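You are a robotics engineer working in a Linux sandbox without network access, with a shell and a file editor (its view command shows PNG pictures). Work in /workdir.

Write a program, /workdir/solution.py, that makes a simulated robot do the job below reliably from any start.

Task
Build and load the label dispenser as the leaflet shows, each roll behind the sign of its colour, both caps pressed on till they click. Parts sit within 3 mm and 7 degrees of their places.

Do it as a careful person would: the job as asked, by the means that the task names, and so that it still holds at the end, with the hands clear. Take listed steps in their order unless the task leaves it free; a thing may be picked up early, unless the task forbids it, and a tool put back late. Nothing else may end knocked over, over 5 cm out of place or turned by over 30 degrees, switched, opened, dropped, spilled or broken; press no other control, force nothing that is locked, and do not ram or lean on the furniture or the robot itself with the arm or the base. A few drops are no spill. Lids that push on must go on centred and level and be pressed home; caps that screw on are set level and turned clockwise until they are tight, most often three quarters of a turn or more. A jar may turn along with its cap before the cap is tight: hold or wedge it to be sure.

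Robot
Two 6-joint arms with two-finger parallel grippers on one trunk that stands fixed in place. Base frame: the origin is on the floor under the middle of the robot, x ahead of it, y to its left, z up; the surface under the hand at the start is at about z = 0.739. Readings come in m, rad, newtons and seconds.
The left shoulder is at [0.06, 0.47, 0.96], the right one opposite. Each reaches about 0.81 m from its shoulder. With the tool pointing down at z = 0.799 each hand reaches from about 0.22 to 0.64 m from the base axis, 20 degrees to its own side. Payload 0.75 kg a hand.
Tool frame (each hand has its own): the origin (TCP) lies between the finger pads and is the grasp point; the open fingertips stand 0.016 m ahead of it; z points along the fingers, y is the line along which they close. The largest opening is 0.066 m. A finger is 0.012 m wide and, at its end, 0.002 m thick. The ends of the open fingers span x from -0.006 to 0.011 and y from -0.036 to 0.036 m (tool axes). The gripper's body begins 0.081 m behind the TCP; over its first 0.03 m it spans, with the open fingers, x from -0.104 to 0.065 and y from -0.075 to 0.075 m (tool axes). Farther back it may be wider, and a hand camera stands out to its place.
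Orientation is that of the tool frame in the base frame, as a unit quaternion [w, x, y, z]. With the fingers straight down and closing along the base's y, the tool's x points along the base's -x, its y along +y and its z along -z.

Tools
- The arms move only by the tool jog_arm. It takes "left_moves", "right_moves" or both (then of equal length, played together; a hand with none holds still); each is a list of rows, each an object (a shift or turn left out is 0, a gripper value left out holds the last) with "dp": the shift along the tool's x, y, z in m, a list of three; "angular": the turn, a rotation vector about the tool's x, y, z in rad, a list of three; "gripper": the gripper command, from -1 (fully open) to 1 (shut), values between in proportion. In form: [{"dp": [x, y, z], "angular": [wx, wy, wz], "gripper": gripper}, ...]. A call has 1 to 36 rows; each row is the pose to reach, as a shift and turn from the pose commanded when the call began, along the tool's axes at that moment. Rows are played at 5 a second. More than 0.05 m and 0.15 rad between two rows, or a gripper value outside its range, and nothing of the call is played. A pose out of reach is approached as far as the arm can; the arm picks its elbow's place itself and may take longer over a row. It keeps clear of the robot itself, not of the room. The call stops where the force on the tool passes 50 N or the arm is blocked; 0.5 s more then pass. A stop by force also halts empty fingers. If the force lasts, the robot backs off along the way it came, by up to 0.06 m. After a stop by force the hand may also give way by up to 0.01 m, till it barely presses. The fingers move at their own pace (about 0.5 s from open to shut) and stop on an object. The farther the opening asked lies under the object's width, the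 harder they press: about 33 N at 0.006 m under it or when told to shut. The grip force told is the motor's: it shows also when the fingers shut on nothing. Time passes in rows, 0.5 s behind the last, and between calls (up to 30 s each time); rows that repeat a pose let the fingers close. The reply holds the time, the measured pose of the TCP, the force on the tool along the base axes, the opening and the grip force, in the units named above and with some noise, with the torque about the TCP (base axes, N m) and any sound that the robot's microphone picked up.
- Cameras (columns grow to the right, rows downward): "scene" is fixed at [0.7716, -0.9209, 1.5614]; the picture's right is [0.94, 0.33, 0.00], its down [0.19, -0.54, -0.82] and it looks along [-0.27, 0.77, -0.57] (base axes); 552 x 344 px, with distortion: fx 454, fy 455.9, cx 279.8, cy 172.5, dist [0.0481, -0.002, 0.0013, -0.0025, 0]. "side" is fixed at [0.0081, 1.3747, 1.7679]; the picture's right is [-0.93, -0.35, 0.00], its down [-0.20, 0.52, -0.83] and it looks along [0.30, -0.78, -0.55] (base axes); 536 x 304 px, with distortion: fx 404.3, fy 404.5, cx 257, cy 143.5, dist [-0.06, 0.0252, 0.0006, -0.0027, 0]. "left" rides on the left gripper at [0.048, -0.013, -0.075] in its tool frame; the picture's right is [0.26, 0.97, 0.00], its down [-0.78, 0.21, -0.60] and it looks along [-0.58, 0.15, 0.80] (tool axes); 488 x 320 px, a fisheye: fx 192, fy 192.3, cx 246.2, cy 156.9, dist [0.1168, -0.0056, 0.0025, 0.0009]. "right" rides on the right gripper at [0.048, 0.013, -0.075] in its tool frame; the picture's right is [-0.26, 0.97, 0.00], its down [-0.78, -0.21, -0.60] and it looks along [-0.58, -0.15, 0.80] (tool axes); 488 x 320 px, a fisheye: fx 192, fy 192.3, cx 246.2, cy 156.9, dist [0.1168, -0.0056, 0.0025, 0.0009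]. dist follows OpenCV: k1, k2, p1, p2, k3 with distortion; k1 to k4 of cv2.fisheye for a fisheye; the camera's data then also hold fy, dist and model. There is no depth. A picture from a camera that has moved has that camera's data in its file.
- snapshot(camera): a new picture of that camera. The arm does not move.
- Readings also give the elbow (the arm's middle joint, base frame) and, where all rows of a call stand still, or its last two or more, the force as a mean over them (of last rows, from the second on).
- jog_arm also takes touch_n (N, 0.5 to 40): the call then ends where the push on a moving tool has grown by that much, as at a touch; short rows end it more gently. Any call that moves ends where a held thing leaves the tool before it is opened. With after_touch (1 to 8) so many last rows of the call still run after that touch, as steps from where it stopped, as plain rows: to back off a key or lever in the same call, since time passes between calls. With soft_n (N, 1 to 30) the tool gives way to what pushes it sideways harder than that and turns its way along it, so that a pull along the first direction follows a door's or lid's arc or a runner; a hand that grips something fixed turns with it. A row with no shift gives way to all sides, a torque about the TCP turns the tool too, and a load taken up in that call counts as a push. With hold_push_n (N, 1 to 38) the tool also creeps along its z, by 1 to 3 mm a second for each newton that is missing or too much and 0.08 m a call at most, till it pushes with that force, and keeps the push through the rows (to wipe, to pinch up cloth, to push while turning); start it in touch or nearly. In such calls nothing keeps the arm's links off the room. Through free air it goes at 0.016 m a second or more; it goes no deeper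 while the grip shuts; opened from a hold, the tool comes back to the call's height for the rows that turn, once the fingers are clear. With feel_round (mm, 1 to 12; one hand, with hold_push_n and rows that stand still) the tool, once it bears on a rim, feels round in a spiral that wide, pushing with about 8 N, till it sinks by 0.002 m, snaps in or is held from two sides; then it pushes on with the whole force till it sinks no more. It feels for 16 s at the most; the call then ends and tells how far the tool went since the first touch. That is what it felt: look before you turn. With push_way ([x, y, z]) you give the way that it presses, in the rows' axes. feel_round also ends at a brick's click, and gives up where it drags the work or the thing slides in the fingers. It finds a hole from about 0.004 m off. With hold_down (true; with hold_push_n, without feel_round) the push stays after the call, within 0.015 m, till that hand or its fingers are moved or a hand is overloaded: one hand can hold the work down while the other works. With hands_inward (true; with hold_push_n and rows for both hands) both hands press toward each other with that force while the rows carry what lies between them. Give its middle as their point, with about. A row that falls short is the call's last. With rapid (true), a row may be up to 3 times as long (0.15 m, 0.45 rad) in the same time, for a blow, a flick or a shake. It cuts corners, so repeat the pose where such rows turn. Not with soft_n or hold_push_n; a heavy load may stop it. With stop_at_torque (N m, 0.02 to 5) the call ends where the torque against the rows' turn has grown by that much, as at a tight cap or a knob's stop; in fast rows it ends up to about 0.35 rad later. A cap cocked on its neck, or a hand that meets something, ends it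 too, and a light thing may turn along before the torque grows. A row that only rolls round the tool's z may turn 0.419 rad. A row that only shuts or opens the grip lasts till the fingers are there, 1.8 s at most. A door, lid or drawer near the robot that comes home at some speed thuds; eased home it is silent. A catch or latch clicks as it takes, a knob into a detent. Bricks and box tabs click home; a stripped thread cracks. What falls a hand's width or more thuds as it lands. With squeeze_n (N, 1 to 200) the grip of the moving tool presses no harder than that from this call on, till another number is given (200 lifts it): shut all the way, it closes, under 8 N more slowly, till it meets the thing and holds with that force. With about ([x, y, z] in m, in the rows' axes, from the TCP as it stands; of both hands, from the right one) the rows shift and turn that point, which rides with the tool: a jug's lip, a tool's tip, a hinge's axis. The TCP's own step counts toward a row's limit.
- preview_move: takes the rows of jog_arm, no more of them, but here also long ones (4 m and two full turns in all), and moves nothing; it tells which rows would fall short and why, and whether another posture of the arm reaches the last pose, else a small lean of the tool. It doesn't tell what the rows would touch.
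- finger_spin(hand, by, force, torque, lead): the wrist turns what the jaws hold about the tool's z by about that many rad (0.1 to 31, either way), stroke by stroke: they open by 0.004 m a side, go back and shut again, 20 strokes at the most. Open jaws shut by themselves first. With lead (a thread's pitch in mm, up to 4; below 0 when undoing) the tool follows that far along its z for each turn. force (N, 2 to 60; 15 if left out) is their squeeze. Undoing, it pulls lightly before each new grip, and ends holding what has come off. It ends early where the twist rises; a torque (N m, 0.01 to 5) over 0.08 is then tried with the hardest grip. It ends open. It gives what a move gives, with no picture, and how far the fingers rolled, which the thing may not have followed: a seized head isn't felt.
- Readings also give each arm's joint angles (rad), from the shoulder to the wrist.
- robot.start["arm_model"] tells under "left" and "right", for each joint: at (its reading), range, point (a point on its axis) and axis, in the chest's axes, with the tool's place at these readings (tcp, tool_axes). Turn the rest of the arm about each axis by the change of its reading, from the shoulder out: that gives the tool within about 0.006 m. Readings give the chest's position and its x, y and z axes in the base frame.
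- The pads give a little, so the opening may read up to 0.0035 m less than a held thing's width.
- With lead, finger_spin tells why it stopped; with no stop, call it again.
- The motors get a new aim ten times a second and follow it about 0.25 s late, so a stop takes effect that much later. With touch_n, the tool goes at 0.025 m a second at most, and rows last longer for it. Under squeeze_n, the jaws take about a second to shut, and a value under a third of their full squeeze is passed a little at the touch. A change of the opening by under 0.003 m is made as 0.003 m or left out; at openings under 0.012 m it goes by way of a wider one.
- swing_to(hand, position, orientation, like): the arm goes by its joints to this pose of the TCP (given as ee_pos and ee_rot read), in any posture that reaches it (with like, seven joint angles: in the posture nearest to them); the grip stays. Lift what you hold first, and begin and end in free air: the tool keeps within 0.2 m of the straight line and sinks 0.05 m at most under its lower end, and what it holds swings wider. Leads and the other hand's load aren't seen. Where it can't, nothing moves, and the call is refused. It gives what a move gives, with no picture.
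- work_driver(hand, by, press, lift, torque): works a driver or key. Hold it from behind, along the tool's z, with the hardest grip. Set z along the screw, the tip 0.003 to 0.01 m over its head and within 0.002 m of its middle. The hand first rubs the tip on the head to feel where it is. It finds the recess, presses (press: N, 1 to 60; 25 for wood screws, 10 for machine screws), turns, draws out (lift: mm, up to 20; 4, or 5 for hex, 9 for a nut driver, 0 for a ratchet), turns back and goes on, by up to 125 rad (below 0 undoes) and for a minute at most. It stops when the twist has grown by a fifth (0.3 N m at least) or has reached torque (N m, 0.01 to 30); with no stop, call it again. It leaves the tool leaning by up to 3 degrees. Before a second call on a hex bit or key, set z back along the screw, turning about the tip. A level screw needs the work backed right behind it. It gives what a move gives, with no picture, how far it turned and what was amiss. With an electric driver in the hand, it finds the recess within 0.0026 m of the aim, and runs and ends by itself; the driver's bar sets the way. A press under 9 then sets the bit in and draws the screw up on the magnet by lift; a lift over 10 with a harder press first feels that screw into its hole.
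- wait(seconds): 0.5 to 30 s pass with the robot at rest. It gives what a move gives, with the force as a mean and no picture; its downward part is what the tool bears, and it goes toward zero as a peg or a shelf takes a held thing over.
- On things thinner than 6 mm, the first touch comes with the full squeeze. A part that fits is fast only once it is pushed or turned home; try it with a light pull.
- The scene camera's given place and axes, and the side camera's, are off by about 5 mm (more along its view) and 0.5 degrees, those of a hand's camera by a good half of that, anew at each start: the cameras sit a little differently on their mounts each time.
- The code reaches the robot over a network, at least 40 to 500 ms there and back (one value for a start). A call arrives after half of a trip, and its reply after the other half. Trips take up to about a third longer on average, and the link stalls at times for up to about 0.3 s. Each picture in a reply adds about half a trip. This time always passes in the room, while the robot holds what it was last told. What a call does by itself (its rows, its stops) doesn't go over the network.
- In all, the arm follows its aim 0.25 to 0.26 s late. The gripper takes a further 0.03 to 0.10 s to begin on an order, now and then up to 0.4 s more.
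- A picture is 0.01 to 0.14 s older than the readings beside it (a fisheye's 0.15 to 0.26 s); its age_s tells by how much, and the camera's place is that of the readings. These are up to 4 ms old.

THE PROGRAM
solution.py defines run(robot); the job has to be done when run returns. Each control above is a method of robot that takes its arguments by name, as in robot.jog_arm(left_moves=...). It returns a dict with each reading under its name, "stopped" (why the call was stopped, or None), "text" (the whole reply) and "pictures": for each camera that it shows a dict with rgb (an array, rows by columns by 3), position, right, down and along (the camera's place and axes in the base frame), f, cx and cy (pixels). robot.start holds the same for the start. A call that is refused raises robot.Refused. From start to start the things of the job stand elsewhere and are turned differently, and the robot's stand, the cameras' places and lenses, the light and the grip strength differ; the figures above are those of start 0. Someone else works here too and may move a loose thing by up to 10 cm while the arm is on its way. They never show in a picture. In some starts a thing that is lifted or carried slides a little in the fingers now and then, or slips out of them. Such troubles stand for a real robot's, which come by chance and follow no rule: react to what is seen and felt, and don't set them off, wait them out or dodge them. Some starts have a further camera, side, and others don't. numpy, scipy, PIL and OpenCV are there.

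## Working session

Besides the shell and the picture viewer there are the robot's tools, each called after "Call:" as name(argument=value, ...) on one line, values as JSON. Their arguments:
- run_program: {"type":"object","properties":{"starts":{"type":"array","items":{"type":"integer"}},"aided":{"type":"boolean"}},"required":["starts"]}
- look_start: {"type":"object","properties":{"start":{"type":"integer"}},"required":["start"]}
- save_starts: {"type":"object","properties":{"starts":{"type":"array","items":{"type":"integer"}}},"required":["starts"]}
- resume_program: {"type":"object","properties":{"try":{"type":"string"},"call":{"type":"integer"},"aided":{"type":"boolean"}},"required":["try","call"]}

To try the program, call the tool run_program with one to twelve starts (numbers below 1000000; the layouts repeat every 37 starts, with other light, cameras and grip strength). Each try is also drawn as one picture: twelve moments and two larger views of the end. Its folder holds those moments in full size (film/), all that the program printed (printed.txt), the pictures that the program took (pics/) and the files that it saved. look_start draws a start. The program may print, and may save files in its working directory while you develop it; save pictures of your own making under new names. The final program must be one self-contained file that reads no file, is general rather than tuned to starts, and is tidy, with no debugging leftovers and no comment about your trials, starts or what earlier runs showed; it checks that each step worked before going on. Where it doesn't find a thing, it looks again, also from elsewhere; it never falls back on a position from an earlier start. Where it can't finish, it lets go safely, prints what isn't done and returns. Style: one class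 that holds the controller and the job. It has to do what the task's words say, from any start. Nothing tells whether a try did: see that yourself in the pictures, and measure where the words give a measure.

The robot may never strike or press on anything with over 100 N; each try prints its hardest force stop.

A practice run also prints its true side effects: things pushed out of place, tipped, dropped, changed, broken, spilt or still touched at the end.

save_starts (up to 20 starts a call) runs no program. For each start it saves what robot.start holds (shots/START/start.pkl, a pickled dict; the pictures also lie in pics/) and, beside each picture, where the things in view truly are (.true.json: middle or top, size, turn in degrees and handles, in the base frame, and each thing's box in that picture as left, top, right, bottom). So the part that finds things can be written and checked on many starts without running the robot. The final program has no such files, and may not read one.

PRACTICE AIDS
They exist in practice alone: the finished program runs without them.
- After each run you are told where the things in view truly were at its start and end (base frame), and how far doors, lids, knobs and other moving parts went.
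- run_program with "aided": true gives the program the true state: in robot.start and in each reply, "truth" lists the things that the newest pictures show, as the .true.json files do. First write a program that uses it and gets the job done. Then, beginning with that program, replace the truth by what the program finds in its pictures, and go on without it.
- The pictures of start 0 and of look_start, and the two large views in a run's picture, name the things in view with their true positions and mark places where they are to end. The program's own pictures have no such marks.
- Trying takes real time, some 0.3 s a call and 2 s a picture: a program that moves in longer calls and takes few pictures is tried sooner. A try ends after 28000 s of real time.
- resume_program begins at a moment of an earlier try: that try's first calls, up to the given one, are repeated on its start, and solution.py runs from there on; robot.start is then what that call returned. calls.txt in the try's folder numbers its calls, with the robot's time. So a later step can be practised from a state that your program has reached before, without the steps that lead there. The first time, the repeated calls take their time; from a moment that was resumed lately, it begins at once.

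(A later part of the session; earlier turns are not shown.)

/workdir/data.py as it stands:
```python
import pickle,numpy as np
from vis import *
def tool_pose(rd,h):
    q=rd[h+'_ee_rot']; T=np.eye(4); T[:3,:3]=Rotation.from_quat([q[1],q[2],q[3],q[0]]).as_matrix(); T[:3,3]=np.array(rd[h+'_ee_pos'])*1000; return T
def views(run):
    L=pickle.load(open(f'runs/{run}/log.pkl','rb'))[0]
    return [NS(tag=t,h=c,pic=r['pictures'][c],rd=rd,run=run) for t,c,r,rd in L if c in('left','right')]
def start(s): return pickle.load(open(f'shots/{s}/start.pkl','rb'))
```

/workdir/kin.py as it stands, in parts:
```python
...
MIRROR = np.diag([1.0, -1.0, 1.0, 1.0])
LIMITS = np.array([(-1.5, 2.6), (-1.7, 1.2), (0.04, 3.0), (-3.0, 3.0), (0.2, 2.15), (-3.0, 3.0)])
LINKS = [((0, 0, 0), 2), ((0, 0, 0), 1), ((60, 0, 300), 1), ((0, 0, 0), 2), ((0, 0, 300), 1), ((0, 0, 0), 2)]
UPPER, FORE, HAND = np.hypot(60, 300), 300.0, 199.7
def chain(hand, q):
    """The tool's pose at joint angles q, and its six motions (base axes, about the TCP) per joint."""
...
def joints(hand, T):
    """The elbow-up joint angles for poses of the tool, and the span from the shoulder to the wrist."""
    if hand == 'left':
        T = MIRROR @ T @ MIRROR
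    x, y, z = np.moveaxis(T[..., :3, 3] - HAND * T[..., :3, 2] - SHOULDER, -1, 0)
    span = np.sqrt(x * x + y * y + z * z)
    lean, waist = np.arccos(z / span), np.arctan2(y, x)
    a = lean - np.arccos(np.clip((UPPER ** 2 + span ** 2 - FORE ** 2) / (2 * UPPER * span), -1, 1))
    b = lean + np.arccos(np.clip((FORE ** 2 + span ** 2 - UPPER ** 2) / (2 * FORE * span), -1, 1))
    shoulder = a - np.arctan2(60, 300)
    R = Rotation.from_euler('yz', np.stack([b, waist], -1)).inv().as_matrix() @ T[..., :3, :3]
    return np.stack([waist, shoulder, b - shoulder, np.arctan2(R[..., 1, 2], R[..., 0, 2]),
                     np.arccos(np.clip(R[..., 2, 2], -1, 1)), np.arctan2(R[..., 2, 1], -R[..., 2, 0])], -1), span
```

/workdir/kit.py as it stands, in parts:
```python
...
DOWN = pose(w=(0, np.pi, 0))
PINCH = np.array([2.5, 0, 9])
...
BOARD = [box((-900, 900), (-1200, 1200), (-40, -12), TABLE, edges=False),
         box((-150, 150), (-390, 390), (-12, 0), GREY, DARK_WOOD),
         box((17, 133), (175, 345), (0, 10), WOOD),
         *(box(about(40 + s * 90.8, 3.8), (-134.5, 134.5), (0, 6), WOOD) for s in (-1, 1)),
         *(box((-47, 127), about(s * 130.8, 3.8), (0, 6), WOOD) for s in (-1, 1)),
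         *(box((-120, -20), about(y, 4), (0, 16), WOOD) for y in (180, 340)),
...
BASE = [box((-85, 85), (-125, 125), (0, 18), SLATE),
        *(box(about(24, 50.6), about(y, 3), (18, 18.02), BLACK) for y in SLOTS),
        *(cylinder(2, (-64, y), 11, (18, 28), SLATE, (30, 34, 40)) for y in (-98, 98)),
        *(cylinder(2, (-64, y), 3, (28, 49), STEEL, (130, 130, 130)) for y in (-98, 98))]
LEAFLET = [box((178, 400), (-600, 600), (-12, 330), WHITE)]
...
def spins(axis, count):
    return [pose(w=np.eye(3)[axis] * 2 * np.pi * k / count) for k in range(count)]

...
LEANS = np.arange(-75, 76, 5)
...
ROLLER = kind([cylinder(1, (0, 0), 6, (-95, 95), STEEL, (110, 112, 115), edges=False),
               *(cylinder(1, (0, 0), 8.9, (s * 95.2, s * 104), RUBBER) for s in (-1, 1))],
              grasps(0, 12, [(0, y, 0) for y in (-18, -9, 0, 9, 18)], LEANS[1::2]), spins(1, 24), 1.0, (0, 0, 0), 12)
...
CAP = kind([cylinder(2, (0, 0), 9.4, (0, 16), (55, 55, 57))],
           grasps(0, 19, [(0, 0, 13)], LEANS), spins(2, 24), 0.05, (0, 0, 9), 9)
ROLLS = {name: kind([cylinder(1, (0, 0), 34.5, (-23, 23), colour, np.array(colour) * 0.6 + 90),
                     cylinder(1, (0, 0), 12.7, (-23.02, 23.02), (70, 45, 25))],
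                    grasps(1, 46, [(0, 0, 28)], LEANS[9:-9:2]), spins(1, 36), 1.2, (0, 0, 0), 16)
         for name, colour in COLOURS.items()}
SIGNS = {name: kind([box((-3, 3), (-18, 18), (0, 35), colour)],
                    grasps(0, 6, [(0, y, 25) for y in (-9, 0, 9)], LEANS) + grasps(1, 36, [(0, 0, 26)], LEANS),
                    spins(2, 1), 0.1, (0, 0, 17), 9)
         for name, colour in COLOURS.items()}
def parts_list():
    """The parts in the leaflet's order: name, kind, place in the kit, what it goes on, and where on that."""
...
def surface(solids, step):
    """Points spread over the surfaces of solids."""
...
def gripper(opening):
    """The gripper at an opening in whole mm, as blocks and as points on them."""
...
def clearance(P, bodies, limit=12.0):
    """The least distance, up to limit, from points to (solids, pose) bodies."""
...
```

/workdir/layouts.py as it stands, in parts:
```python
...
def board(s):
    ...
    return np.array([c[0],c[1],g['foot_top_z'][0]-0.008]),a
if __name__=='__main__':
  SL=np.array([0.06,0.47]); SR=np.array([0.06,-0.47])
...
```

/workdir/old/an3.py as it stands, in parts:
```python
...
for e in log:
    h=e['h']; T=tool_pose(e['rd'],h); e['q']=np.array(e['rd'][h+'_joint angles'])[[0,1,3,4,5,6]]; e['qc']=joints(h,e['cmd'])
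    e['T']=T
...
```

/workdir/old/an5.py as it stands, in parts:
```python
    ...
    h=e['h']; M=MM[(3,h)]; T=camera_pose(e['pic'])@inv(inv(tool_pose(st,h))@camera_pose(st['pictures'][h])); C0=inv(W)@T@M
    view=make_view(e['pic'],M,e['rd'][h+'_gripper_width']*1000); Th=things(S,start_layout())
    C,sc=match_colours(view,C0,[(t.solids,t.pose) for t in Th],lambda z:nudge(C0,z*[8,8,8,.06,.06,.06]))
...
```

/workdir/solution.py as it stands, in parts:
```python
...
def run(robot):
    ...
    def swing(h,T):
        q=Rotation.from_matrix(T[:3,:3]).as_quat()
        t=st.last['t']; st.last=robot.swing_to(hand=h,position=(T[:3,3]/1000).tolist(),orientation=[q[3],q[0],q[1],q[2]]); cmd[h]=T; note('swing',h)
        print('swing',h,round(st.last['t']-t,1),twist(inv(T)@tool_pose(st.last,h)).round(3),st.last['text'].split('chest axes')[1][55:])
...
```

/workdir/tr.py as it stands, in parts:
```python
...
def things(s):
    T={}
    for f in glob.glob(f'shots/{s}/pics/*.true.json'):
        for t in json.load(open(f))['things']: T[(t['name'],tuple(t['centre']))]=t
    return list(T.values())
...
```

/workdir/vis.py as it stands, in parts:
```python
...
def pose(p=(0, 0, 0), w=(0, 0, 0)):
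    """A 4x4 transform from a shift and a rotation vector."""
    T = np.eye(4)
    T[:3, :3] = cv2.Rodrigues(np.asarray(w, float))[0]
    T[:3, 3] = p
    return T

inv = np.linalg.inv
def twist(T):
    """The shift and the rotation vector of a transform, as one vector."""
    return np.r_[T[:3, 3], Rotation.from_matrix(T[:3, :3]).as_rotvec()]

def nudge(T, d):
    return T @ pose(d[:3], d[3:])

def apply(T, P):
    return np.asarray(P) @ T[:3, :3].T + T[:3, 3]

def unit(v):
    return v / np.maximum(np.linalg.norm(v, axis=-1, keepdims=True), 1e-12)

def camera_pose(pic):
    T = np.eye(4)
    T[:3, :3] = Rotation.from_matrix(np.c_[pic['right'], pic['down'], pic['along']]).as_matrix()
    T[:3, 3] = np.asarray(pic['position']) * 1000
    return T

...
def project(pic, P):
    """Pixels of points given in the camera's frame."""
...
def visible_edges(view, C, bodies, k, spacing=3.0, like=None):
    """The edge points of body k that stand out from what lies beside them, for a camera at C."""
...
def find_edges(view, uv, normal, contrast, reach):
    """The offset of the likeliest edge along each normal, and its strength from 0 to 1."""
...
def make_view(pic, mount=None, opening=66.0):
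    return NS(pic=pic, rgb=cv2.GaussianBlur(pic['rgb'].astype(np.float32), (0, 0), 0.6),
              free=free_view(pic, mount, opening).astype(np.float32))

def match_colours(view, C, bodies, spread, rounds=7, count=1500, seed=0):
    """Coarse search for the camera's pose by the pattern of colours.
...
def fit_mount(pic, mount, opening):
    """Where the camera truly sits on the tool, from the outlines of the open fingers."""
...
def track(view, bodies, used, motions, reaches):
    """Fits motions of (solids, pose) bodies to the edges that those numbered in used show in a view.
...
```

```bash
cd /workdir && python3 - <<'EOF'
s=open('kin.py').read()
s=s.replace("LIMITS = np.array([(-1.5, 2.6), (-1.7, 1.2), (0.04, 3.0), (-3.0, 3.0), (0.2, 2.15), (-3.0, 3.0)])","LIMITS = np.array([(-1.2, 2.0), (-1.2, 1.18), (0.55, 2.85), (-2.6, 2.6), (0.28, 2.1), (-2.95, 2.95)])")
s=s.replace('"""The elbow-up joint angles for poses of the tool, and the span from the shoulder to the wrist."""','"""The elbow-up joint angles for poses of the tool; out of reach, the arm is stretched toward them."""')
s=s.replace("-R[..., 2, 0])], -1), span","-R[..., 2, 0])], -1)")
s+='''
def lag(q):
    """How far the joints stay behind their command: the sag's share, and the friction's to either side."""
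    reach = UPPER * np.sin(q[1] + 0.2) + FORE * np.sin(q[1] + q[2])
    return np.array([0, -0.037 * reach, -8, 0, -1, 0]) / 1000, np.array([2, 0.03 * reach, 4.5, 2, 3.5, 2]) / 1000

def read_pose(reply, hand):
    w, x, y, z = reply[hand + '_ee_rot']
    return pose(np.array(reply[hand + '_ee_pos']) * 1000, Rotation.from_quat([x, y, z, w]).as_rotvec())
'''
open('kin.py','w').write(s)
EOF
cat > job.py <<'EOF'
from kit import *
# ---------------------------------------------------------------- the job
class Dispenser:
    """Builds and loads the label dispenser. Poses are in the board's frame, in mm and rad."""

    def __init__(self, robot):
        self.robot, self.now = robot, robot.start
        self.origin = pose((465, 0, 752))
        arm_spread = [0.02, 0.015, 0.015, 0.05, 0.05, 0.06] + [1.5] * 3 + [0.005] * 3 + [2] * 3
        self.errors = np.zeros(36)
        self.doubt = np.diag(np.array([10, 10, 10, 0.004, 0.004, 0.01] + arm_spread * 2) ** 2)
        self.arms = [NS(name=name, side=side, errors=slice(at, at + 15), local=pose(), part=None, opening=66.0,
                        way=np.zeros(6), learnt=np.zeros((3, 6)))
                     for name, side, at in (('left', 1, 6), ('right', -1, 21))]
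        for arm in self.arms:
            arm.command = read_pose(self.now, arm.name)
            arm.q = joints(arm.name, arm.command)
            arm.mount = arm.nominal = inv(arm.command) @ camera_pose(self.now['pictures'][arm.name])
        self.things = {'board': NS(name='board', solids=BOARD, pose=pose(), steady=True, holder=None),
                       'base': NS(name='base', solids=BASE, pose=pose((40, 0, 0)), steady=True, holder=None)}
        self.parts = []
        for name, kind, start, anchor, place in parts_list():
            steady = kind not in (ROLLER, CAP, *ROLLS.values()) if False else name.split()[-1] not in ('roller', 'cap', 'roll')
            self.things[name] = NS(name=name, kind=kind, solids=kind.solids, pose=pose(start), anchor=anchor,
                                   place=pose(place), steady=steady, holder=None, hold=None, done=False)
            self.parts.append(self.things[name])
        self.base_spread = np.array([1.5, 1.5, 0.1, 0.0005, 0.0005, 0.008])

    # ------------------------------------------------------------ where the tools truly are
    def model(self, arm, q, errors):
        """The tool's pose for joint readings q, given the errors of the board's place and of the arm."""
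        own = errors[arm.errors]
        return inv(nudge(self.origin, errors[:6])) @ pose(own[12:]) @ nudge(chain(arm.name, q + own[:6])[0], own[6:12])

    def tool(self, arm, q=None):
        return self.model(arm, arm.q if q is None else q, self.errors) @ arm.local

    def solve(self, arm, T):
        """The joint readings at which the tool truly stands at the poses T."""
        own = self.errors[arm.errors]
        before = pose(-own[12:]) @ nudge(self.origin, self.errors[:6])
        return joints(arm.name, before @ T @ inv(pose(own[6:9], own[9:12]) @ arm.local)) - own[:6]

    def slopes(self, arm):
        """How the tool's pose changes, in its own axes, with each of the errors."""
        back, H = inv(self.model(arm, arm.q, self.errors)), np.zeros((6, 36))
        for k in (*range(6), *range(36)[arm.errors]):
            H[:, k] = twist(back @ self.model(arm, arm.q, self.errors + 1e-5 * np.eye(36)[k])) / 1e-5
        return H

    def calibrate(self, arm, seen, cov):
        """Takes a seen pose of the tool into the estimate of the errors."""
        noise = cov + np.diag([0.35] * 3 + [0.0025] * 3) ** 2
        prior = self.errors
        for _ in range(2):
            H = self.slopes(arm)
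            gain = self.doubt @ H.T @ inv(H @ self.doubt @ H.T + noise)
            miss = twist(inv(self.model(arm, arm.q, self.errors)) @ seen)
            self.errors = prior + gain @ (miss + H @ (self.errors - prior))
        self.doubt = self.doubt - gain @ H @ self.doubt
        self.doubt = (self.doubt + self.doubt.T) / 2
        arm.local = inv(self.model(arm, arm.q, self.errors)) @ seen

    # ------------------------------------------------------------ moving
    def call(self, control, **arguments):
        self.now = getattr(self.robot, control)(**arguments)
        for arm in self.arms:
            arm.q = joints(arm.name, read_pose(self.now, arm.name))
            if arm.part:
                arm.part.pose = self.tool(arm) @ arm.part.hold

    def sync(self, arm, T=None):
        """Commands a known pose, by default the present one, so that later rows count from it."""
        arm.command = chain(arm.name, arm.q + lag(arm.q)[0])[0] if T is None else T
        arm.way = np.zeros(6)
        x, y, z, w = Rotation.from_matrix(arm.command[:3, :3]).as_quat()
        self.call('swing_to', hand=arm.name, position=(arm.command[:3, 3] / 1000).tolist(), orientation=[w, x, y, z],
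                  like=list(self.now[arm.name + '_joint angles']))

    def send(self, arm, commands, opening=None):
        """Plays commanded poses (base frame) as rows."""
        poses = [arm.command]
        for T in commands:
            start, step = poses[-1], twist(inv(poses[-1]) @ T)
            count = int(max(np.linalg.norm(step[:3]) / 46, np.linalg.norm(step[3:]) / 0.14)) + 1
            poses += [nudge(start, step * (k + 1) / count) for k in range(count)]
        arm.opening = arm.opening if opening is None else opening
        for first in range(1, len(poses), 36):
            steps = [twist(inv(arm.command) @ T) for T in poses[first:first + 36]]
            rows = [dict(dp=(d[:3] / 1000).tolist(), angular=d[3:].tolist(), gripper=1 - arm.opening / 33) for d in steps]
            self.call('jog_arm', **{arm.name + '_moves': rows})
            arm.command = poses[first + len(rows) - 1]
            if self.now['stopped']:
                arm.command, arm.way = read_pose(self.now, arm.name), np.zeros(6)
                raise RuntimeError(self.now['stopped'])

    def play(self, arm, path, opening=None, pace=30.0, learn=True, rest=2):
        """Runs the joints through the readings in path, each commanded ahead by its sag and friction."""
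        commands, last = [], arm.q
        for goal in path:
            J = chain(arm.name, (last + goal) / 2)[1]
            lever = np.maximum(np.linalg.norm(J[:3], axis=0), 100)
            arm.way = np.where(np.abs(goal - last) * lever > 0.3, np.sign(goal - last), arm.way)
            motion = J @ (goal - last)
            count = int(max(np.linalg.norm(motion[:3]), 280 * np.linalg.norm(motion[3:])) / pace) + 1
            for q in np.linspace(last, goal, count + 1)[1:]:
                sag, friction = lag(q)
                ahead = sag + arm.way * friction + arm.learnt[arm.way.astype(int), range(6)]
                commands.append(chain(arm.name, q + ahead)[0])
            last = goal
        self.send(arm, commands + commands[-1:] * rest, opening)
        if learn:
            miss = np.clip(last - arm.q, -0.012, 0.012)
            arm.learnt = np.clip(arm.learnt + 0.15 * miss, -0.02, 0.02)
            arm.learnt[arm.way.astype(int), range(6)] += 0.25 * miss

    def line(self, arm, T, **how):
        """Moves the tool straight to T."""
        start = self.tool(arm)
        step = twist(inv(start) @ T)
        count = int(max(np.linalg.norm(step[:3]) / 25, np.linalg.norm(step[3:]) / 0.1)) + 1
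        self.play(arm, [self.solve(arm, nudge(start, step * (k + 1) / count)) for k in range(count)], **how)

    def settle(self, arm, T, within, tries=5):
        """Moves the tool to T again until it is no farther off than within, sideways."""
        for _ in range(tries):
            off = self.tool(arm)[:3, 3] - T[:3, 3]
            turn = np.linalg.norm(twist(inv(T) @ self.tool(arm))[3:])
            if np.hypot(*off[:2]) < within and abs(off[2]) < within + 0.8 and turn < 0.006 + 0.006 * within:
                return
            self.line(arm, T, pace=10)

    def bodies(self, arm=None, without=None):
        """What stands around an arm's tool, as (solids, pose) pairs."""
        return ([(t.solids, t.pose) for t in self.things.values() if t is not without]
                + [(gripper(round(self.width(other))).solids, self.tool(other)) for other in self.arms if other is not arm])

    def width(self, arm):
        return self.now[arm.name + '_gripper_width'] * 1000

    def travel(self, arm, T, opening=None):
        """Moves the tool to T by a way high enough to clear everything."""
        points = gripper(round(max(self.width(arm), opening or 0))).points
        if arm.part:
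            points = np.r_[points, apply(arm.part.hold, surface(arm.part.solids, 6))]
        around = self.bodies(arm, arm.part) + [(LEAFLET, pose())]
        start, best = self.tool(arm), (-np.inf, None)
        room = lambda q: clearance(apply(self.tool(arm, q), points), around, 18.0)
        goal = self.solve(arm, T)
        needed = min(room(arm.q), room(goal)) - 1
        for height in (0, 90, 120, 150, 180, 220, 260):
            tops = [self.solve(arm, pose((0, 0, max(height - end[2, 3], 0))) @ end) for end in (start, T)]
            tops = np.clip(tops, *(LIMITS + (-0.05, 0.02)).T)
            way = np.linspace(*tops, int(np.abs(tops[1] - tops[0]).max() / 0.04) + 2)
            least = min(room(q) for q in way)
            if least > best[0]:
                best = least, [*way[::3], tops[1], goal]
            if least >= max(needed, 15 if np.abs(goal - arm.q).max() > 0.25 else 0):
                break
        self.play(arm, best[1], opening, rest=3)

    def park(self, arm):
        spot = inv(self.origin) @ pose((290, 440 * arm.side, 980)) @ DOWN
        if np.linalg.norm(self.tool(arm)[:3, 3] - spot[:3, 3]) > 30:
            self.travel(arm, spot)

    def grip(self, arm, opening):
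        self.send(arm, [arm.command] * 2, opening)

    # ------------------------------------------------------------ seeing
    def find_board(self):
        """Finds the board in the pictures of the fixed cameras."""
        bodies, found = self.bodies()[:-2], []
        for name in ('scene', 'side'):
            for seed in range(4 if name in self.now['pictures'] else 0):
                pic = self.robot.snapshot(camera=name)['pictures'][name] if seed else self.now['pictures'][name]
                eye = camera_pose(pic)
                place = lambda z: inv(pose((465, 0, 752) + z[:3] * (70, 90, 10), z[3:] * (0.005, 0.005, 0.1))) @ eye
                camera, score = match_colours(make_view(pic), place(np.zeros(6)), bodies, place, seed=seed)
                if score > 0.55:
                    found.append(twist(eye @ inv(camera)))
                    break
        if not found:
            raise RuntimeError('the board is not in sight')
        x, y, z, _, _, yaw = np.mean(found, 0)
        self.origin = pose((x, y, z), (0, 0, yaw))

    def look(self, arm):
        """Takes a picture with a hand's camera, and learns from it where the tool and the base are."""
        pic = self.robot.snapshot(camera=arm.name)['pictures'][arm.name]
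        arm.q = joints(arm.name, camera_pose(pic) @ inv(arm.nominal))
        view = make_view(pic, arm.mount, self.width(arm) + 2 * bool(arm.part))
        view.arm, base, things = arm, self.things['base'], list(self.things.values())
        H = self.slopes(arm)
        spread = np.linalg.cholesky(2 * H @ self.doubt @ H.T + np.diag([0.8] * 3 + [0.006] * 3) ** 2)
        tool, bodies = self.model(arm, arm.q, self.errors), self.bodies(arm)
        used = [k for k, t in enumerate(things) if t.steady and not t.holder]
        room = [k for k in range(len(bodies)) if k >= len(things) or things[k] is not arm.part]
        for rough in (False, True)[int(np.abs(spread[3:]).max() > 0.025):]:
            guess = tool
            if rough:
                wide = spread + np.diag([2] * 3 + [0.01] * 3)
                guess = match_colours(view, tool @ arm.mount, bodies, lambda z: nudge(tool, wide @ z) @ arm.mount)[0] @ inv(arm.mount)
            view.camera = guess @ arm.mount
            fit = track(view, bodies, used, [(room, guess, np.diag([4] * 3 + [0.025] * 3) if rough else spread),
                                             ([1], base.pose, np.diag(self.base_spread))], (10, 3, 2, 2)[1 - rough:])
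            if fit.seen > 80 and fit.match > 0.5:
                self.calibrate(arm, guess @ inv(nudge(pose(), fit.twists[0])), fit.cov)
                base.pose = nudge(base.pose, fit.twists[1])
                break
        view.camera, view.fit = self.tool(arm) @ arm.mount, fit
        if arm.part:
            arm.part.pose = self.tool(arm) @ arm.part.hold
        return view

    def sight(self, view, part, frame, spread, reaches=(12, 3, 2, 2)):
        """Fits a part's pose to a view; it may be off by spread about frame. Tells whether it was seen."""
        k = list(self.things).index(part.name)
        fit = track(view, self.bodies(view.arm), [k], [([k], frame, np.diag(spread))], reaches)
        if fit.seen < 12 or fit.match < 0.45:
            return False
        part.pose = nudge(frame, fit.twists[0]) @ inv(frame) @ part.pose
        if part.holder:
            part.hold = inv(self.tool(part.holder)) @ part.pose
        return True

    def sight_held(self, arm, slack=1.0):
        """Looks where the part lies between the fingers."""
        spread = [2 * slack, 0.3, 2 * slack, 0.008, 0.05 * slack, 0.008]
        return self.sight(self.look(arm), arm.part, self.tool(arm) @ pose(PINCH), spread)

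    def survey(self):
        """Finds the board, the cameras' places on the hands and the errors of the arms."""
        self.find_board()
        for arm in self.arms:
            arm.mount = fit_mount(self.now['pictures'][arm.name], arm.nominal, self.width(arm))[0]
        for arm in self.arms:
            self.sync(arm)
        for arm in self.arms:
            self.park(arm)
        for arm in self.arms:
            for x, y, roll, pitch, yaw in ((-40, 170, 0.2, 0.2, 0), (-30, 70, 0.5, 0.45, -0.6), (-30, 260, -0.1, 0.3, 0.7)):
                place = pose((x, y * arm.side, 150), (-roll * arm.side, -pitch, 0))
                self.travel(arm, place @ pose(w=(0, 0, yaw * arm.side)) @ DOWN)
                self.look(arm)
            self.park(arm)

    # ------------------------------------------------------------ choosing grasps
    def target(self, part):
        return self.things[part.anchor].pose @ part.place

    def strain(self, arm, part, where, grasps):
        """How awkward it is for an arm to hold a part at the poses where by grasps."""
        q = self.solve(arm, where @ grasps)
        margin = np.minimum(q - LIMITS[:, 0], LIMITS[:, 1] - q)
        cost = ((np.maximum((0.2, 0.1, 0.5, 0.3, 0.3, 0.2) - margin, 0) / (0.2, 0.1, 0.3, 0.2, 0.2, 0.2)) ** 2).sum(-1)
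        lever = (inv(grasps) @ np.r_[part.kind.middle, 1])[..., :3] - PINCH
        torque = np.cross(lever, (where @ grasps)[..., 2, :3])[..., 1] * part.kind.weight
        return np.where(margin.min(-1) > 0, cost + (torque / 10) ** 2, np.inf)

    def choices(self, arm, part, where, grasps, widths, gap):
        """For each grasp, a floor to its cost at a resting pose, and a function that gives its cost and best turn."""
        rests = where @ part.kind.turns[:, None]
        T = rests @ grasps
        lean = np.arccos(np.clip(-T[..., 2, 2], -1, 1))
        camera = T[..., 2, :3] @ (48, 0, -75)
        cost = self.strain(arm, part, rests, grasps) + (lean / 0.6) ** 2 + (np.maximum(50 - camera, 0) / 30) ** 2
        cost[lean > 1.35] = np.inf
        around = self.bodies(None, part)[:-2] + [(part.solids, where), (LEAFLET, pose())]

        @lru_cache(None)
        def exact(n):
            best = np.inf, 0
            for k in np.argsort(cost[:, n]):
                if cost[k, n] >= best[0]:
                    break
                points = apply(T[k, n], gripper(int(min(widths[n] + gap, 66))).points)
                room = clearance(points, around[:-2] + around[-1:], 8.0)
                if room > 1 and clearance(points, around[-2:-1], 2.0) > 0.5:
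                    best = min(best, (cost[k, n] + (8 - room) ** 2 / 12, k))
            return best
        return NS(floor=cost.min(0), exact=exact)

    def plan(self, part, goal):
        """The best way to bring a part to goal: by one hand, or by two that hand it over."""
        kind = part.kind
        ends = {arm.name: self.choices(arm, part, goal, kind.grasps, kind.widths, 6) for arm in self.arms}
        if part.holder:
            arm, grasps, widths = part.holder, inv(part.hold)[None], np.array([part.width])
            starts = [(arm, NS(floor=np.zeros(1), exact=lambda n: (0, 0)), self.choices(arm, part, goal, grasps, widths, 6))]
        else:
            grasps, widths = kind.grasps, kind.widths
            starts = [(arm, self.choices(arm, part, part.pose, grasps, widths, 12), ends[arm.name]) for arm in self.arms]
        best = NS(cost=np.inf)
        for arm, start, end in starts:
            for n in np.argsort(start.floor + end.floor):
                if start.floor[n] + end.floor[n] >= best.cost:
                    break
                if end.exact(n)[0] + start.floor[n] < best.cost and start.exact(n)[0] + end.exact(n)[0] < best.cost:
                    best = NS(cost=start.exact(n)[0] + end.exact(n)[0], arm=arm, taker=None, width=widths[n],
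                              grasp=kind.turns[start.exact(n)[1]] @ grasps[n], turn=kind.turns[end.exact(n)[1]])
        for arm, start, _ in starts if kind is not CAP else ():
            taker = self.arms[arm.side > 0]
            best = self.plan_handover(part, arm, start, grasps, widths, taker, ends[taker.name], best)
        return best

    def plan_handover(self, part, giver, start, grasps, widths, taker, end, best):
        """A better plan than best in which the giver hands the part to the taker, or else best."""
        kind, risk = part.kind, 3.0
        a, b = np.nonzero(start.floor[:, None] + end.floor + risk < best.cost)
        if not len(a):
            return best
        balls = np.array([(3, 0, 11, 1), (0, 0, -25, 1), (0, 0, -60, 1), (0, 0, -110, 1), (-69, 0, -115, 1), (0, 0, -190, 1)]).T
        radii = np.array([6, 17, 24, 35, 35, 35])
        mine, theirs = (grasps @ balls)[:, :3], (kind.turns[:, None] @ kind.grasps @ balls)[:, :, :3]
        pairs = []
        for k in range(len(kind.turns)):
            gaps = np.linalg.norm(mine[a][..., None] - theirs[k, b][:, :, None], axis=1) - radii - radii[:, None]
            near = (np.maximum(np.array([16, 25, 30, 50, 50, 200]) - gaps.min(1), 0) / (8, 15, 20, 40, 40, 100)) ** 2
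            fine = gaps.min((1, 2)) > 5
            pairs.append(np.c_[start.floor[a] + end.floor[b] + near.sum(1) + risk, a, b, np.full(len(a), k)][fine])
        pairs, tested = np.concatenate(pairs), 0
        for floor, *indices in pairs[np.argsort(pairs[:, 0])]:
            m, n, k = map(int, indices)
            if floor >= best.cost or tested > (400 if best.cost == np.inf else 40):
                break
            cost = floor + end.exact(n)[0] - end.floor[n]
            if cost >= best.cost or cost + start.exact(m)[0] - start.floor[m] >= best.cost:
                continue
            cost += start.exact(m)[0] - start.floor[m]
            tested += 1
            turn = kind.turns[start.exact(m)[1]]
            first, second = turn @ grasps[m], turn @ kind.turns[k] @ kind.grasps[n]
            room = min(clearance(apply(second @ pose((0, 0, -back)), gripper(int(min(kind.widths[n] + 20, 66))).points),
                                 [(gripper(int(widths[m] + 8)).solids, first)]) for back in (0, 20))
            if room > 4:
                strain, meeting = self.meeting(part, giver, first, taker, second)
                cost += strain + (12 - room) ** 2 / 24
                if cost < best.cost:
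                    best = NS(cost=cost, arm=giver, width=widths[m], grasp=first, taker=taker, meeting=meeting,
                              second=second, second_width=kind.widths[n])
        return best

    def meeting(self, part, giver, first, taker, second):
        """The easiest pose of a part in the air at which both hands can hold it, with its cost."""
        across = (apply(first, (0, 0, -HAND)) - apply(second, (0, 0, -HAND))) * giver.side
        level = pose(w=Rotation.align_vectors([(0, 1, 0)], [across])[0].as_rotvec()) @ pose(-(first + second)[:3, 3] / 2)
        where = inv(self.origin) @ meetings() @ pose((0, 0, 0)) @ level
        where[:, 2, 3] += 190 - apply(inv(self.origin), (0, 0, 0))[2]
        cost = self.strain(giver, part, where, first) + self.strain(taker, part, where, second)
        for grasp in (first, second):
            T = where @ grasp
            cost += np.maximum(T[:, 2, 2] + 0.7, 0) + np.where(T[:, 2, 2] > 0.15, np.inf, 0)
        return cost.min(), where[cost.argmin()]
EOF
cat >> kit.py <<'EOF'

@lru_cache(None)
def meetings():
    """Poses between the arms, in the base frame but for their height, at which a part may change hands."""
    return np.array([pose((x, 0, 0), (0, 0, yaw)) @ pose(w=(roll, 0, 0)) @ pose(w=(0, pitch, 0)) for x, yaw, roll, pitch in
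                     product((310, 370), (-0.3, 0, 0.3), (-0.3, 0, 0.3), np.arange(24) * np.pi / 12)])
EOF
cat > t_plan.py <<'EOF'
from job import *
from data import start
from layouts import board
import time,sys
np.set_printoptions(suppress=True,linewidth=200,precision=0)
def desc(part,where,g):
    T=where@g; p=apply(g,PINCH)
    return f"({p[0]:.0f},{p[1]:.0f}) {'xyz'[np.abs(g[:3,1]).argmax()]} dir{(T[:2,2]*57).round()} cam{T[2,:3]@(48,0,-75):.0f}"
for s in map(int,sys.argv[1:]):
    d=Dispenser(NS(start=start(s))); c,a=board(s); d.origin=pose(c*1000,(0,0,a)); print(s,c*1000,round(np.degrees(a)))
    for p in d.parts:
        t=time.time(); pl=d.plan(p,d.target(p)); o=f'  {p.name:12s} {time.time()-t:.1f}s cost {pl.cost:.1f} '
        if pl.cost<np.inf:
            o+=pl.arm.name[0]+' '+desc(p,p.pose,pl.grasp)
            if pl.taker: o+=' => '+desc(p,pl.meeting,pl.grasp)+' | '+desc(p,pl.meeting,pl.second)
        print(o); p.pose=d.target(p)
EOF
sed -i 's/            steady = kind not in .* if False else /            steady = /' job.py && python3 t_plan.py 0 2 3
```

```text
0 [457.  62. 751.] 3Traceback (most recent call last):
  File "/workdir/t_plan.py", line 12, in <module>
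    t=time.time(); pl=d.plan(p,d.target(p)); o=f'  {p.name:12s} {time.time()-t:.1f}s cost {pl.cost:.1f} '
                      ~~~~~~^^^^^^^^^^^^^^^
  File "/workdir/job.py", line 287, in plan
    ends = {arm.name: self.choices(arm, part, goal, kind.grasps, kind.widths, 6) for arm in self.arms}
                      ~~~~~~~~~~~~^^^^^^^^^^^^^^^^^^^^^^^^^^^^^^^^^^^^^^^^^^^^^^
  File "/workdir/job.py", line 267, in choices
    cost = self.strain(arm, part, rests, grasps) + (lean / 0.6) ** 2 + (np.maximum(50 - camera, 0) / 30) ** 2
           ~~~~~~~~~~~^^^^^^^^^^^^^^^^^^^^^^^^^^
  File "/workdir/job.py", line 254, in strain
    q = self.solve(arm, where @ grasps)
  File "/workdir/job.py", line 42, in solve
    return joints(arm.name, before @ T @ inv(pose(own[6:9], own[9:12]) @ arm.local)) - own[:6]
           ~~~~~~^^^^^^^^^^^^^^^^^^^^^^^^^^^^^^^^^^^^^^^^^^^^^^^^^^^^^^^^^^^^^^^^^^^
  File "/workdir/kin.py", line 32, in joints
    R = Rotation.from_euler('yz', np.stack([b, waist], -1)).inv().as_matrix() @ T[..., :3, :3]
        ~~~~~~~~~~~~~~~~~~~^^^^^^^^^^^^^^^^^^^^^^^^^^^^^^^^
  File "scipy/spatial/transform/_rotation.pyx", line 1428, in scipy.spatial.transform._rotation.Rotation.from_euler
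  File "scipy/spatial/transform/_rotation.pyx", line 541, in scipy.spatial.transform._rotation._format_angles
ValueError: Expected `angles` to be at most 2-dimensional with width equal to number of axes specified, got (2, 310, 2) for shape
```

```bash
cd /workdir && python3 - <<'EOF'
s=open('kin.py').read()
s=s.replace("""    R = Rotation.from_euler('yz', np.stack([b, waist], -1)).inv().as_matrix() @ T[..., :3, :3]
""","""    forearm = Rotation.from_euler('yz', np.stack([b, waist], -1).reshape(-1, 2))
    R = forearm.inv().as_matrix().reshape(T[..., :3, :3].shape) @ T[..., :3, :3]
""")
open('kin.py','w').write(s)
EOF
python3 t_plan.py 0 2 3
```

```text
0 [457.  62. 751.] 3
  divider 1    0.2s cost 6.3 l (-20,0) y dir[40.  0.] cam87
  divider 2    0.1s cost 2.1 l (0,0) y dir[19.  0.] cam87
  divider 3    0.0s cost 0.3 l (0,-0) y dir[10. -0.] cam82
  divider 4    0.1s cost 0.2 l (0,0) y dir[10.  0.] cam66
  far roller   0.1s cost 1.0 l (0,0) x dir[0. 0.] cam75
  near roller  0.0s cost 0.3 l (0,0) x dir[0. 0.] cam75
  guide bar    0.1s cost 0.3 l (0,0) x dir[0. 0.] cam75
  left cap     2.8s cost 7.4 l (0,-0) x dir[  8. -32.] cam89
  right cap    4.1s cost 3.1 r (0,0) x dir[0. 0.] cam75
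  yellow roll  0.1s cost 5.5 r (-5,0) y dir[10.  0.] cam66 => (-5,0) y dir[-15.  55.] cam6 | (-28,0) y dir[-46. -33.] cam6
  red roll     0.1s cost 7.3 r (0,0) y dir[10.  0.] cam82 => (0,0) y dir[-34.  46.] cam7 | (28,0) y dir[-39. -41.] cam1
  green roll   0.1s cost 7.2 r (0,0) y dir[19.  0.] cam87
  red sign     0.5s cost inf 
  yellow sign  0.2s cost 2.2 r (0,-9) x dir[-0. 24.] cam88
  green sign   0.1s cost 0.7 r (0,-9) x dir[-0. 10.] cam82
2 [495. -12. 745.] 3
  divider 1    0.4s cost 8.8 l (-20,0) y dir[28. -0.] cam89 => (-20,0) y dir[-36. -25.] cam65 | (20,-0) y dir[-33.  28.] cam65
  divider 2    0.3s cost 6.5 l (-20,0) y dir[24.  0.] cam88 => (-20,0) y dir[-36. -16.] cam74 | (20,-0) y dir[-15.  37.] cam74
  divider 3    0.0s cost 4.7 l (0,0) y dir[40.  0.] cam87
  divider 4    0.0s cost 1.2 l (0,0) y dir[19.  0.] cam87
  far roller   2.4s cost 15.6 l (0,-18) x dir[0. 0.] cam75 => (0,-18) x dir[  6. -56.] cam49 | (0,9) x dir[ 8. 54.] cam54
  near roller  0.1s cost 2.2 l (0,0) x dir[  0. -10.] cam82
  guide bar    0.4s cost 2.9 r (0,0) x dir[ 0. 15.] cam60
  left cap     2.3s cost 7.4 r (0,0) x dir[  0. -33.] cam89
  right cap    4.1s cost 2.6 r (0,0) x dir[0. 0.] cam75
  yellow roll  0.0s cost 3.8 r (5,0) y dir[19.  0.] cam87
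  red roll     0.2s cost 10.2 r (0,0) y dir[10.  0.] cam82 => (0,0) y dir[-15.  55.] cam0 | (-28,0) y dir[-46. -33.] cam6
  green roll   0.1s cost 5.2 r (0,0) y dir[10.  0.] cam82
  red sign     0.1s cost 3.2 r (0,-9) x dir[-0. 24.] cam88
  yellow sign  0.1s cost 1.0 r (0,0) y dir[19.  0.] cam87
  green sign   0.1s cost 0.3 r (0,-9) x dir[-0.  5.] cam79
3 [395. -63. 756.] -4
  divider 1    0.5s cost 8.8 l (-20,0) y dir[24.  0.] cam88 => (-20,0) y dir[-35. -29.] cam60 | (20,-0) y dir[-39.  24.] cam60
  divider 2    0.4s cost 8.9 l (-20,0) y dir[24.  0.] cam88 => (-20,0) y dir[-35. -29.] cam60 | (20,-0) y dir[-39.  24.] cam60
  divider 3    0.0s cost 3.0 l (0,0) y dir[24. -0.] cam88
  divider 4    0.0s cost 0.5 l (0,0) y dir[15.  0.] cam85
  far roller   0.4s cost 4.4 l (0,0) x dir[ -0. -10.] cam66
  near roller  0.1s cost 1.4 l (0,0) x dir[ -0. -10.] cam66
  guide bar    0.2s cost 0.3 r (0,0) x dir[0. 0.] cam75
  left cap     4.3s cost 4.2 r (0,0) x dir[  0. -10.] cam82
  right cap    5.6s cost 2.9 r (0,0) y dir[0. 0.] cam75
  yellow roll  0.0s cost 0.5 r (0,0) y dir[10.  0.] cam82
  red roll     0.2s cost 4.2 r (0,0) y dir[10.  0.] cam82
  green roll   0.3s cost 2.4 r (0,0) y dir[-0.  0.] cam75
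  red sign     0.1s cost 0.1 r (0,-9) x dir[-0. -0.] cam75
  yellow sign  0.0s cost 0.0 r (0,0) y dir[0. 0.] cam75
  green sign   0.2s cost 0.1 r (0,0) x dir[0. 0.] cam75
```

```bash
cd /workdir && cat > t_dbg.py <<'EOF'
from job import *
from data import start
from layouts import board
np.set_printoptions(suppress=True,linewidth=200,precision=2)
for s,name in ((2,'far roller'),(0,'red sign')):
    d=Dispenser(NS(start=start(s))); c,a=board(s); d.origin=pose(c*1000,(0,0,a))
    for p in d.parts:
        if p.name==name: break
        p.pose=d.target(p)
    k=p.kind
    for arm in d.arms:
      for nm,where in (('start',p.pose),('end',d.target(p))):
        ch=d.choices(arm,p,where,k.grasps,k.widths,6)
        for n in np.argsort(ch.floor)[:5]:
            if ch.floor[n]==np.inf: break
            e=ch.exact(n); T=where@k.turns[e[1]]@k.grasps[n]
            print(s,arm.name,nm,n,round(ch.floor[n],1),round(e[0],1),apply(k.grasps[n],PINCH),T[:3,2],T[:3,0],d.solve(arm,T))
EOF
python3 t_dbg.py
```

```text
2 left start 75 0.0 0.1 [0. 0. 0.] [-0. -0. -1.] [ 0.  1. -0.] [ 0.62  0.5   1.91  0.    0.73 -0.89]
2 left start 74 0.0 0.1 [0. 0. 0.] [ 0.  0. -1.] [-0. -1. -0.] [ 0.61  0.49  1.93 -0.    0.72  2.25]
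2 left start 73 0.1 0.4 [0. 0. 0.] [-0.   -0.17 -0.98] [ 0.    0.98 -0.17] [ 0.55  0.46  2.01  0.26  0.59 -1.17]
2 left start 76 0.1 0.4 [0. 0. 0.] [ 0.    0.17 -0.98] [-0.   -0.98 -0.17] [ 0.68  0.55  1.82 -0.17  0.89  2.43]
2 left start 77 0.1 0.4 [0. 0. 0.] [-0.    0.17 -0.98] [0.   0.98 0.17] [ 0.69  0.56  1.81 -0.16  0.9  -0.71]
2 left end 68 1.9 inf [0. 0. 0.] [ 0.   -0.5  -0.87] [-0.   -0.87  0.5 ] [0.62 1.35 0.2  0.42 1.28 2.2 ]
2 left end 69 2.2 inf [0. 0. 0.] [-0.   -0.5  -0.87] [ 0.    0.87 -0.5 ] [ 0.63  1.34  0.2   0.42  1.28 -0.94]
2 left end 98 2.5 inf [0. 9. 0.] [ 0.   -0.5  -0.87] [-0.   -0.87  0.5 ] [0.61 1.35 0.2  0.42 1.28 2.19]
2 left end 100 2.6 inf [0. 9. 0.] [ 0.   -0.34 -0.94] [-0.   -0.94  0.34] [0.65 1.32 0.2  0.27 1.4  2.26]
2 left end 71 2.6 inf [0. 0. 0.] [-0.   -0.34 -0.94] [ 0.    0.94 -0.34] [ 0.67  1.32  0.2   0.26  1.39 -0.86]
2 right end 79 1.7 inf [0. 0. 0.] [-0.    0.34 -0.94] [0.   0.94 0.34] [0.63 1.32 0.2  0.29 1.43 2.13]
2 right end 81 1.7 inf [0. 0. 0.] [-0.    0.5  -0.87] [0.   0.87 0.5 ] [0.59 1.35 0.2  0.46 1.34 2.05]
2 right end 78 1.8 inf [0. 0. 0.] [ 0.    0.34 -0.94] [-0.   -0.94 -0.34] [ 0.64  1.32  0.2   0.29  1.43 -1.  ]
2 right end 77 1.9 7.7 [0. 0. 0.] [ 0.49  0.17 -0.85] [-0.09  0.98  0.15] [ 0.78  1.17  0.56 -0.25  0.91  2.34]
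2 right end 80 2.0 inf [0. 0. 0.] [ 0.    0.5  -0.87] [-0.   -0.87 -0.5 ] [ 0.6   1.34  0.2   0.46  1.34 -1.08]
0 left end 92 0.0 0.1 [ 0.  0. 25.] [ 0.  0. -1.] [-0. -1. -0.] [ 0.75  0.7   1.34 -0.    1.1   2.38]
0 left end 93 0.0 0.1 [ 0.  0. 25.] [-0. -0. -1.] [ 0.  1. -0.] [ 0.76  0.71  1.32  0.    1.11 -0.76]
0 left end 216 0.0 2.9 [ 0.  0. 26.] [ 0.  0. -1.] [-1.  0. -0.] [ 0.75  0.71  1.32 -0.    1.12  0.81]
0 left end 217 0.0 2.9 [ 0.  0. 26.] [-0.  0. -1.] [ 1. -0. -0.] [ 0.76  0.7   1.34  0.    1.11 -2.33]
0 left end 154 0.0 0.1 [ 0.  9. 25.] [ 0.  0. -1.] [-0. -1. -0.] [ 0.74  0.68  1.38 -0.    1.09  2.37]
0 right start 92 0.0 0.0 [ 0.  0. 25.] [ 0.  0. -1.] [-0. -1. -0.] [ 0.46  0.57  1.71  0.    0.86 -1.17]
0 right start 93 0.0 0.0 [ 0.  0. 25.] [-0. -0. -1.] [ 0.  1. -0.] [ 0.45  0.56  1.72 -0.    0.86  1.96]
0 right start 216 0.0 0.0 [ 0.  0. 26.] [ 0.  0. -1.] [-1.  0. -0.] [ 0.45  0.57  1.7  -0.    0.87  0.39]
0 right start 217 0.0 0.0 [ 0.  0. 26.] [-0.  0. -1.] [ 1. -0. -0.] [ 0.45  0.56  1.73  0.    0.86 -2.74]
0 right start 154 0.0 0.0 [ 0.  9. 25.] [ 0.  0. -1.] [-0. -1. -0.] [ 0.47  0.58  1.69  0.    0.87 -1.15]
0 right end 49 2.2 inf [ 0. -9. 25.] [-0.    0.71 -0.71] [0.   0.71 0.71] [0.85 1.06 0.85 0.78 0.78 1.92]
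0 right end 51 2.3 inf [ 0. -9. 25.] [-0.    0.77 -0.64] [0.   0.64 0.77] [0.84 1.05 0.93 0.96 0.72 1.75]
0 right end 47 2.5 inf [ 0. -9. 25.] [-0.    0.64 -0.77] [0.   0.77 0.64] [0.87 1.1  0.74 0.62 0.86 2.08]
0 right end 113 2.5 inf [ 0.  0. 25.] [-0.    0.77 -0.64] [0.   0.64 0.77] [0.85 1.08 0.87 0.93 0.73 1.79]
0 right end 111 2.6 inf [ 0.  0. 25.] [-0.    0.71 -0.71] [0.   0.71 0.71] [0.86 1.1  0.78 0.75 0.8  1.97]
```

```bash
cd /workdir && python3 - <<'EOF'
s=open('kit.py').read()
s=s.replace("grasps(0, 6, [(0, y, 25) for y in (-9, 0, 9)], LEANS)","grasps(0, 6, [(0, -13, 29), (0, 0, 25), (0, 13, 29)], LEANS)")
s=s.replace("spins(2, 1), 0.1, (0, 0, 17), 9)","spins(2, 1), 0.6, (0, 0, 17), 9)")
open('kit.py','w').write(s)
s=open('job.py').read()
s=s.replace("""                if cost[k, n] >= best[0]:
                    break""","""                if cost[k, n] >= best[0] - slack:
                    break
                slack += 0.25""").replace("""            best = np.inf, 0
            for k""","""            best, slack = (np.inf, 0), 0.0
            for k""")
s+='''
    # ------------------------------------------------------------ handling a part
    def backed(self, T, distance, part=None):
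        """A grasp pose drawn back: upward between the fingers, or along them if the other hand holds the part."""
        way = -T[:3, 2] if part and part.holder else unit(np.array([0, 0, 1]) - T[2, 1] * T[:3, 1])
        return pose(way * distance) @ T

    def take(self, arm, part, grasp, width):
        """Closes an arm's fingers on a part, after looking where it is."""
        opening = min(width + 14, 66)
        self.travel(arm, self.backed(part.pose @ grasp, 50, part), min(width + 30, 66))
        spread = np.array([2, 2, 2, 0.02, 0.02, 0.02] if part.holder else [2.5, 2.5, 0.5, 0.005, 0.005, 0.02])
        if not self.sight(self.look(arm), part, part.pose, spread) and not part.holder:
            raise RuntimeError(f'the {part.name} is not where it was')
        self.line(arm, self.backed(part.pose @ grasp, 22, part), opening=opening, pace=15)
        self.settle(arm, self.backed(part.pose @ grasp, 22, part), 1.5)
        self.sight(self.look(arm), part, part.pose, spread / 2)
        self.line(arm, part.pose @ grasp, pace=6)
        self.settle(arm, part.pose @ grasp, 1.2)
        self.grip(arm, 0)
        if not width - 4.5 < self.width(arm) < width + 2.5:
            self.grip(arm, opening)
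            raise RuntimeError(f'the fingers missed the {part.name}')
        off = twist(inv(grasp) @ inv(part.pose) @ self.tool(arm)) * (1, 0, 1, 0, 1, 0)
        giver, part.holder, arm.part, part.width = part.holder, arm, part, width
        part.hold = inv(nudge(grasp, off))
        if giver:
            giver.part = None
            self.grip(giver, min(self.width(giver) + 18, 66))
            self.line(giver, self.tool(giver) @ pose((0, 0, -50)), pace=12)
            self.park(giver)
        else:
            self.line(arm, pose((0, 0, 25)) @ self.tool(arm), pace=6)
        self.sight_held(arm)
'''
open('job.py','w').write(s)
EOF
cat > dev.py <<'EOF'
import sys; sys.path.insert(0,'/workdir')
import job, vis, time, pickle, traceback
from job import *
np.set_printoptions(suppress=True,linewidth=200,precision=1)
def f6(d): return f'[{d[0]:.1f} {d[1]:.1f} {d[2]:.1f} | {d[3]*1e3:.0f} {d[4]*1e3:.0f} {d[5]*1e3:.0f}]'
class Dev(Dispenser):
    verbose=True
    def __init__(self,robot):
        super().__init__(robot); self.n=0; self.log=[]
    def say(self,*a):
        print(f"{self.now['t']:.0f}",*a,flush=True)
    def call(self,control,**kw):
        super().call(control,**kw)
        if self.now['stopped']: self.say('STOPPED',self.now['stopped'])
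    def look(self,arm):
        before=self.tool(arm); v=super().look(arm); self.n+=1; v.n=self.n
        self.say(f'  look {self.n}',arm.name[0],v.fit.seen,round(v.fit.match,2),f6(twist(inv(before)@self.tool(arm))),'base',f6(twist(self.things['base'].pose)-[40,0,0,0,0,0]),f'w {self.width(arm):.1f}')
        self.keep(v); return v
    def keep(self,v):
        state={n:t.pose for n,t in self.things.items()}
        pickle.dump(dict(pic={k:x for k,x in v.pic.items() if k!='rgb'},png=cv2.imencode('.png',v.pic['rgb'])[1],camera=v.camera,state=state,hand=v.arm.name,mount=v.arm.mount,
            width=self.width(v.arm),held=v.arm.part and v.arm.part.name,tools=[(self.tool(a),self.width(a)) for a in self.arms],sights=getattr(v,'sights',[])),open(f'view{v.n:03d}.pkl','wb'))
    def sight(self,view,part,frame,spread,*a,**k):
        before=part.pose; fits=[]; tr=job.track
        def spy(*a): fits.append(tr(*a)); return fits[-1]
        job.track=spy
        try: ok=super().sight(view,part,frame,spread,*a,**k)
        finally: job.track=tr
        self.say('    sight',part.name,ok,fits[-1].seen,round(fits[-1].match,2),f6(fits[-1].twists[0]),'at',f6(twist(part.pose)))
        view.sights=getattr(view,'sights',[])+[(part.name,before,frame,spread)]; self.keep(view); return ok
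    def settle(self,arm,T,within,tries=5):
        t=[]; line=self.line
        off=lambda: f6(np.r_[self.tool(arm)[:3,3]-T[:3,3],twist(self.tool(arm)@inv(T))[3:]])
        t.append(off())
        def spy(*a,**k): line(*a,**k); t.append(off())
        self.line=spy
        try: return super().settle(arm,T,within,tries)
        finally: del self.line; self.say('    settle',*t)
    def plan(self,part,goal):
        t=time.time(); p=super().plan(part,goal); o=f'plan {part.name} {time.time()-t:.1f}s cost {p.cost:.1f}'
        if p.cost<np.inf: o+=f' {p.arm.name} at {apply(p.grasp,PINCH)} dir {(part.pose@p.grasp)[:2,2]*57} cam {(part.pose@p.grasp)[2,:3]@(48,0,-75):.0f}'+(f' HANDOVER {apply(p.second,PINCH)}' if p.taker else '')
        self.say(o); return p
EOF
cat > show.py <<'EOF'
# show.py run n1 n2 ... : overlays of kept views -> v/a.png   (env S scale, C cols, R=1 raw, CROP=x0,y0,x1,y1 in flipped picture)
import sys,os,pickle,glob
from job import *
def load(run,n):
    d=pickle.load(open(glob.glob(f'runs/{run}*/view{n:03d}.pkl')[0],'rb')); d['pic']['rgb']=cv2.imdecode(d['png'],1); return NS(**d)
SOL={'board':BOARD,'base':BASE,**{n:k.solids for n,k,*_ in parts_list()}}
def scene(d):
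    view=make_view(d.pic,d.mount,d.width); view.camera=d.camera
    T,w=d.tools[d.hand=='left']
    return view,[(SOL[n],T_) for n,T_ in d.state.items()]+[(gripper(round(w)).solids,T)]
def overlay(d,s,raw=False):
    view,bodies=scene(d)
    im=(255*(d.pic['rgb'][:,:,::-1]/255.)**.7).astype(np.uint8); im=cv2.resize(im,None,fx=s,fy=s,interpolation=cv2.INTER_CUBIC)
    for k,n in enumerate(d.state):
        if raw: break
        e=visible_edges(view,d.camera,bodies,k)
        if not len(e.P): continue
        uv=project(d.pic,apply(inv(d.camera)@bodies[k][1],e.P)); off,w=find_edges(view,uv,e.normal,e.contrast,2)
        for p,ok in zip(uv,(abs(off)<1)&(w>.3)):
            x,y=np.round((p+.5)*s-.5).astype(int); im[max(y,0):y+2,max(x,0):x+2]=((255,255,0) if n==d.held else (0,255,0)) if ok else (0,0,255)
    im=im[::-1,::-1].copy()
    if 'CROP' in os.environ:
        x0,y0,x1,y1=(int(int(v)*s) for v in os.environ['CROP'].split(',')); im=im[y0:y1,x0:x1].copy()
    return im
if __name__=='__main__':
    s=float(os.environ.get('S',1.5)); c=int(os.environ.get('C',2)); ims=[]
    for n in sys.argv[2:]:
        im=overlay(load(sys.argv[1],int(n)),s,'R' in os.environ); cv2.putText(im,n,(4,16),0,.6,(255,255,255),2); ims.append(im)
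    while len(ims)%c: ims.append(ims[0]*0)
    cv2.imwrite('v/a.png',np.vstack([np.hstack(ims[i:i+c]) for i in range(0,len(ims),c)]))
EOF
cat > solution.py <<'EOF'
import sys; sys.path.insert(0,'/workdir')
from dev import *
def run(robot):
    d=Dev(robot); d.survey()
    L,R=d.arms
    part=d.things['divider 3']
    p=d.plan(part,d.target(part)); d.take(p.arm,part,p.grasp,p.width)
    # show it to the other hand
    d.travel(L,pose((0,70,130))@inv(part.hold)); d.sight_held(L)
    cam=pose((0,-30,140),(np.radians(80),0,0))@pose(w=(0,0,np.pi/2))@DOWN
    for T in (pose((0,-10,125),(np.radians(50),0,0))@pose(w=(0,0,np.pi/2))@DOWN,):
        d.travel(R,T); d.look(R)
    d.park(R)
    p=d.plan(part,d.target(part))
    goal=lambda z: pose((0,0,z))@d.target(part)@p.turn@inv(part.hold)
    d.travel(L,goal(40)); d.sight_held(L)
    for z in (20,14,14):
        d.settle(L,goal(z),.5); d.sight_held(L,.5)
    d.settle(L,goal(14),.5)
    for z in np.arange(11,-14,-3):
        d.line(L,goal(z),learn=False); off=twist(inv(d.target(part)@p.turn)@part.pose); F=d.now['left_wrist_force']
        d.say(z,f6(off),F)
        if off[2]-z>4: break
    d.sight_held(L); d.line(L,d.tool(L),learn=False)
    d.grip(L,20); part.holder=L.part=None
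    d.line(L,pose((0,0,40))@d.tool(L)); d.sight(d.look(L),part,part.pose,[1,1,3,.02,.02,.02])
EOF
```

```text
(no output)
```

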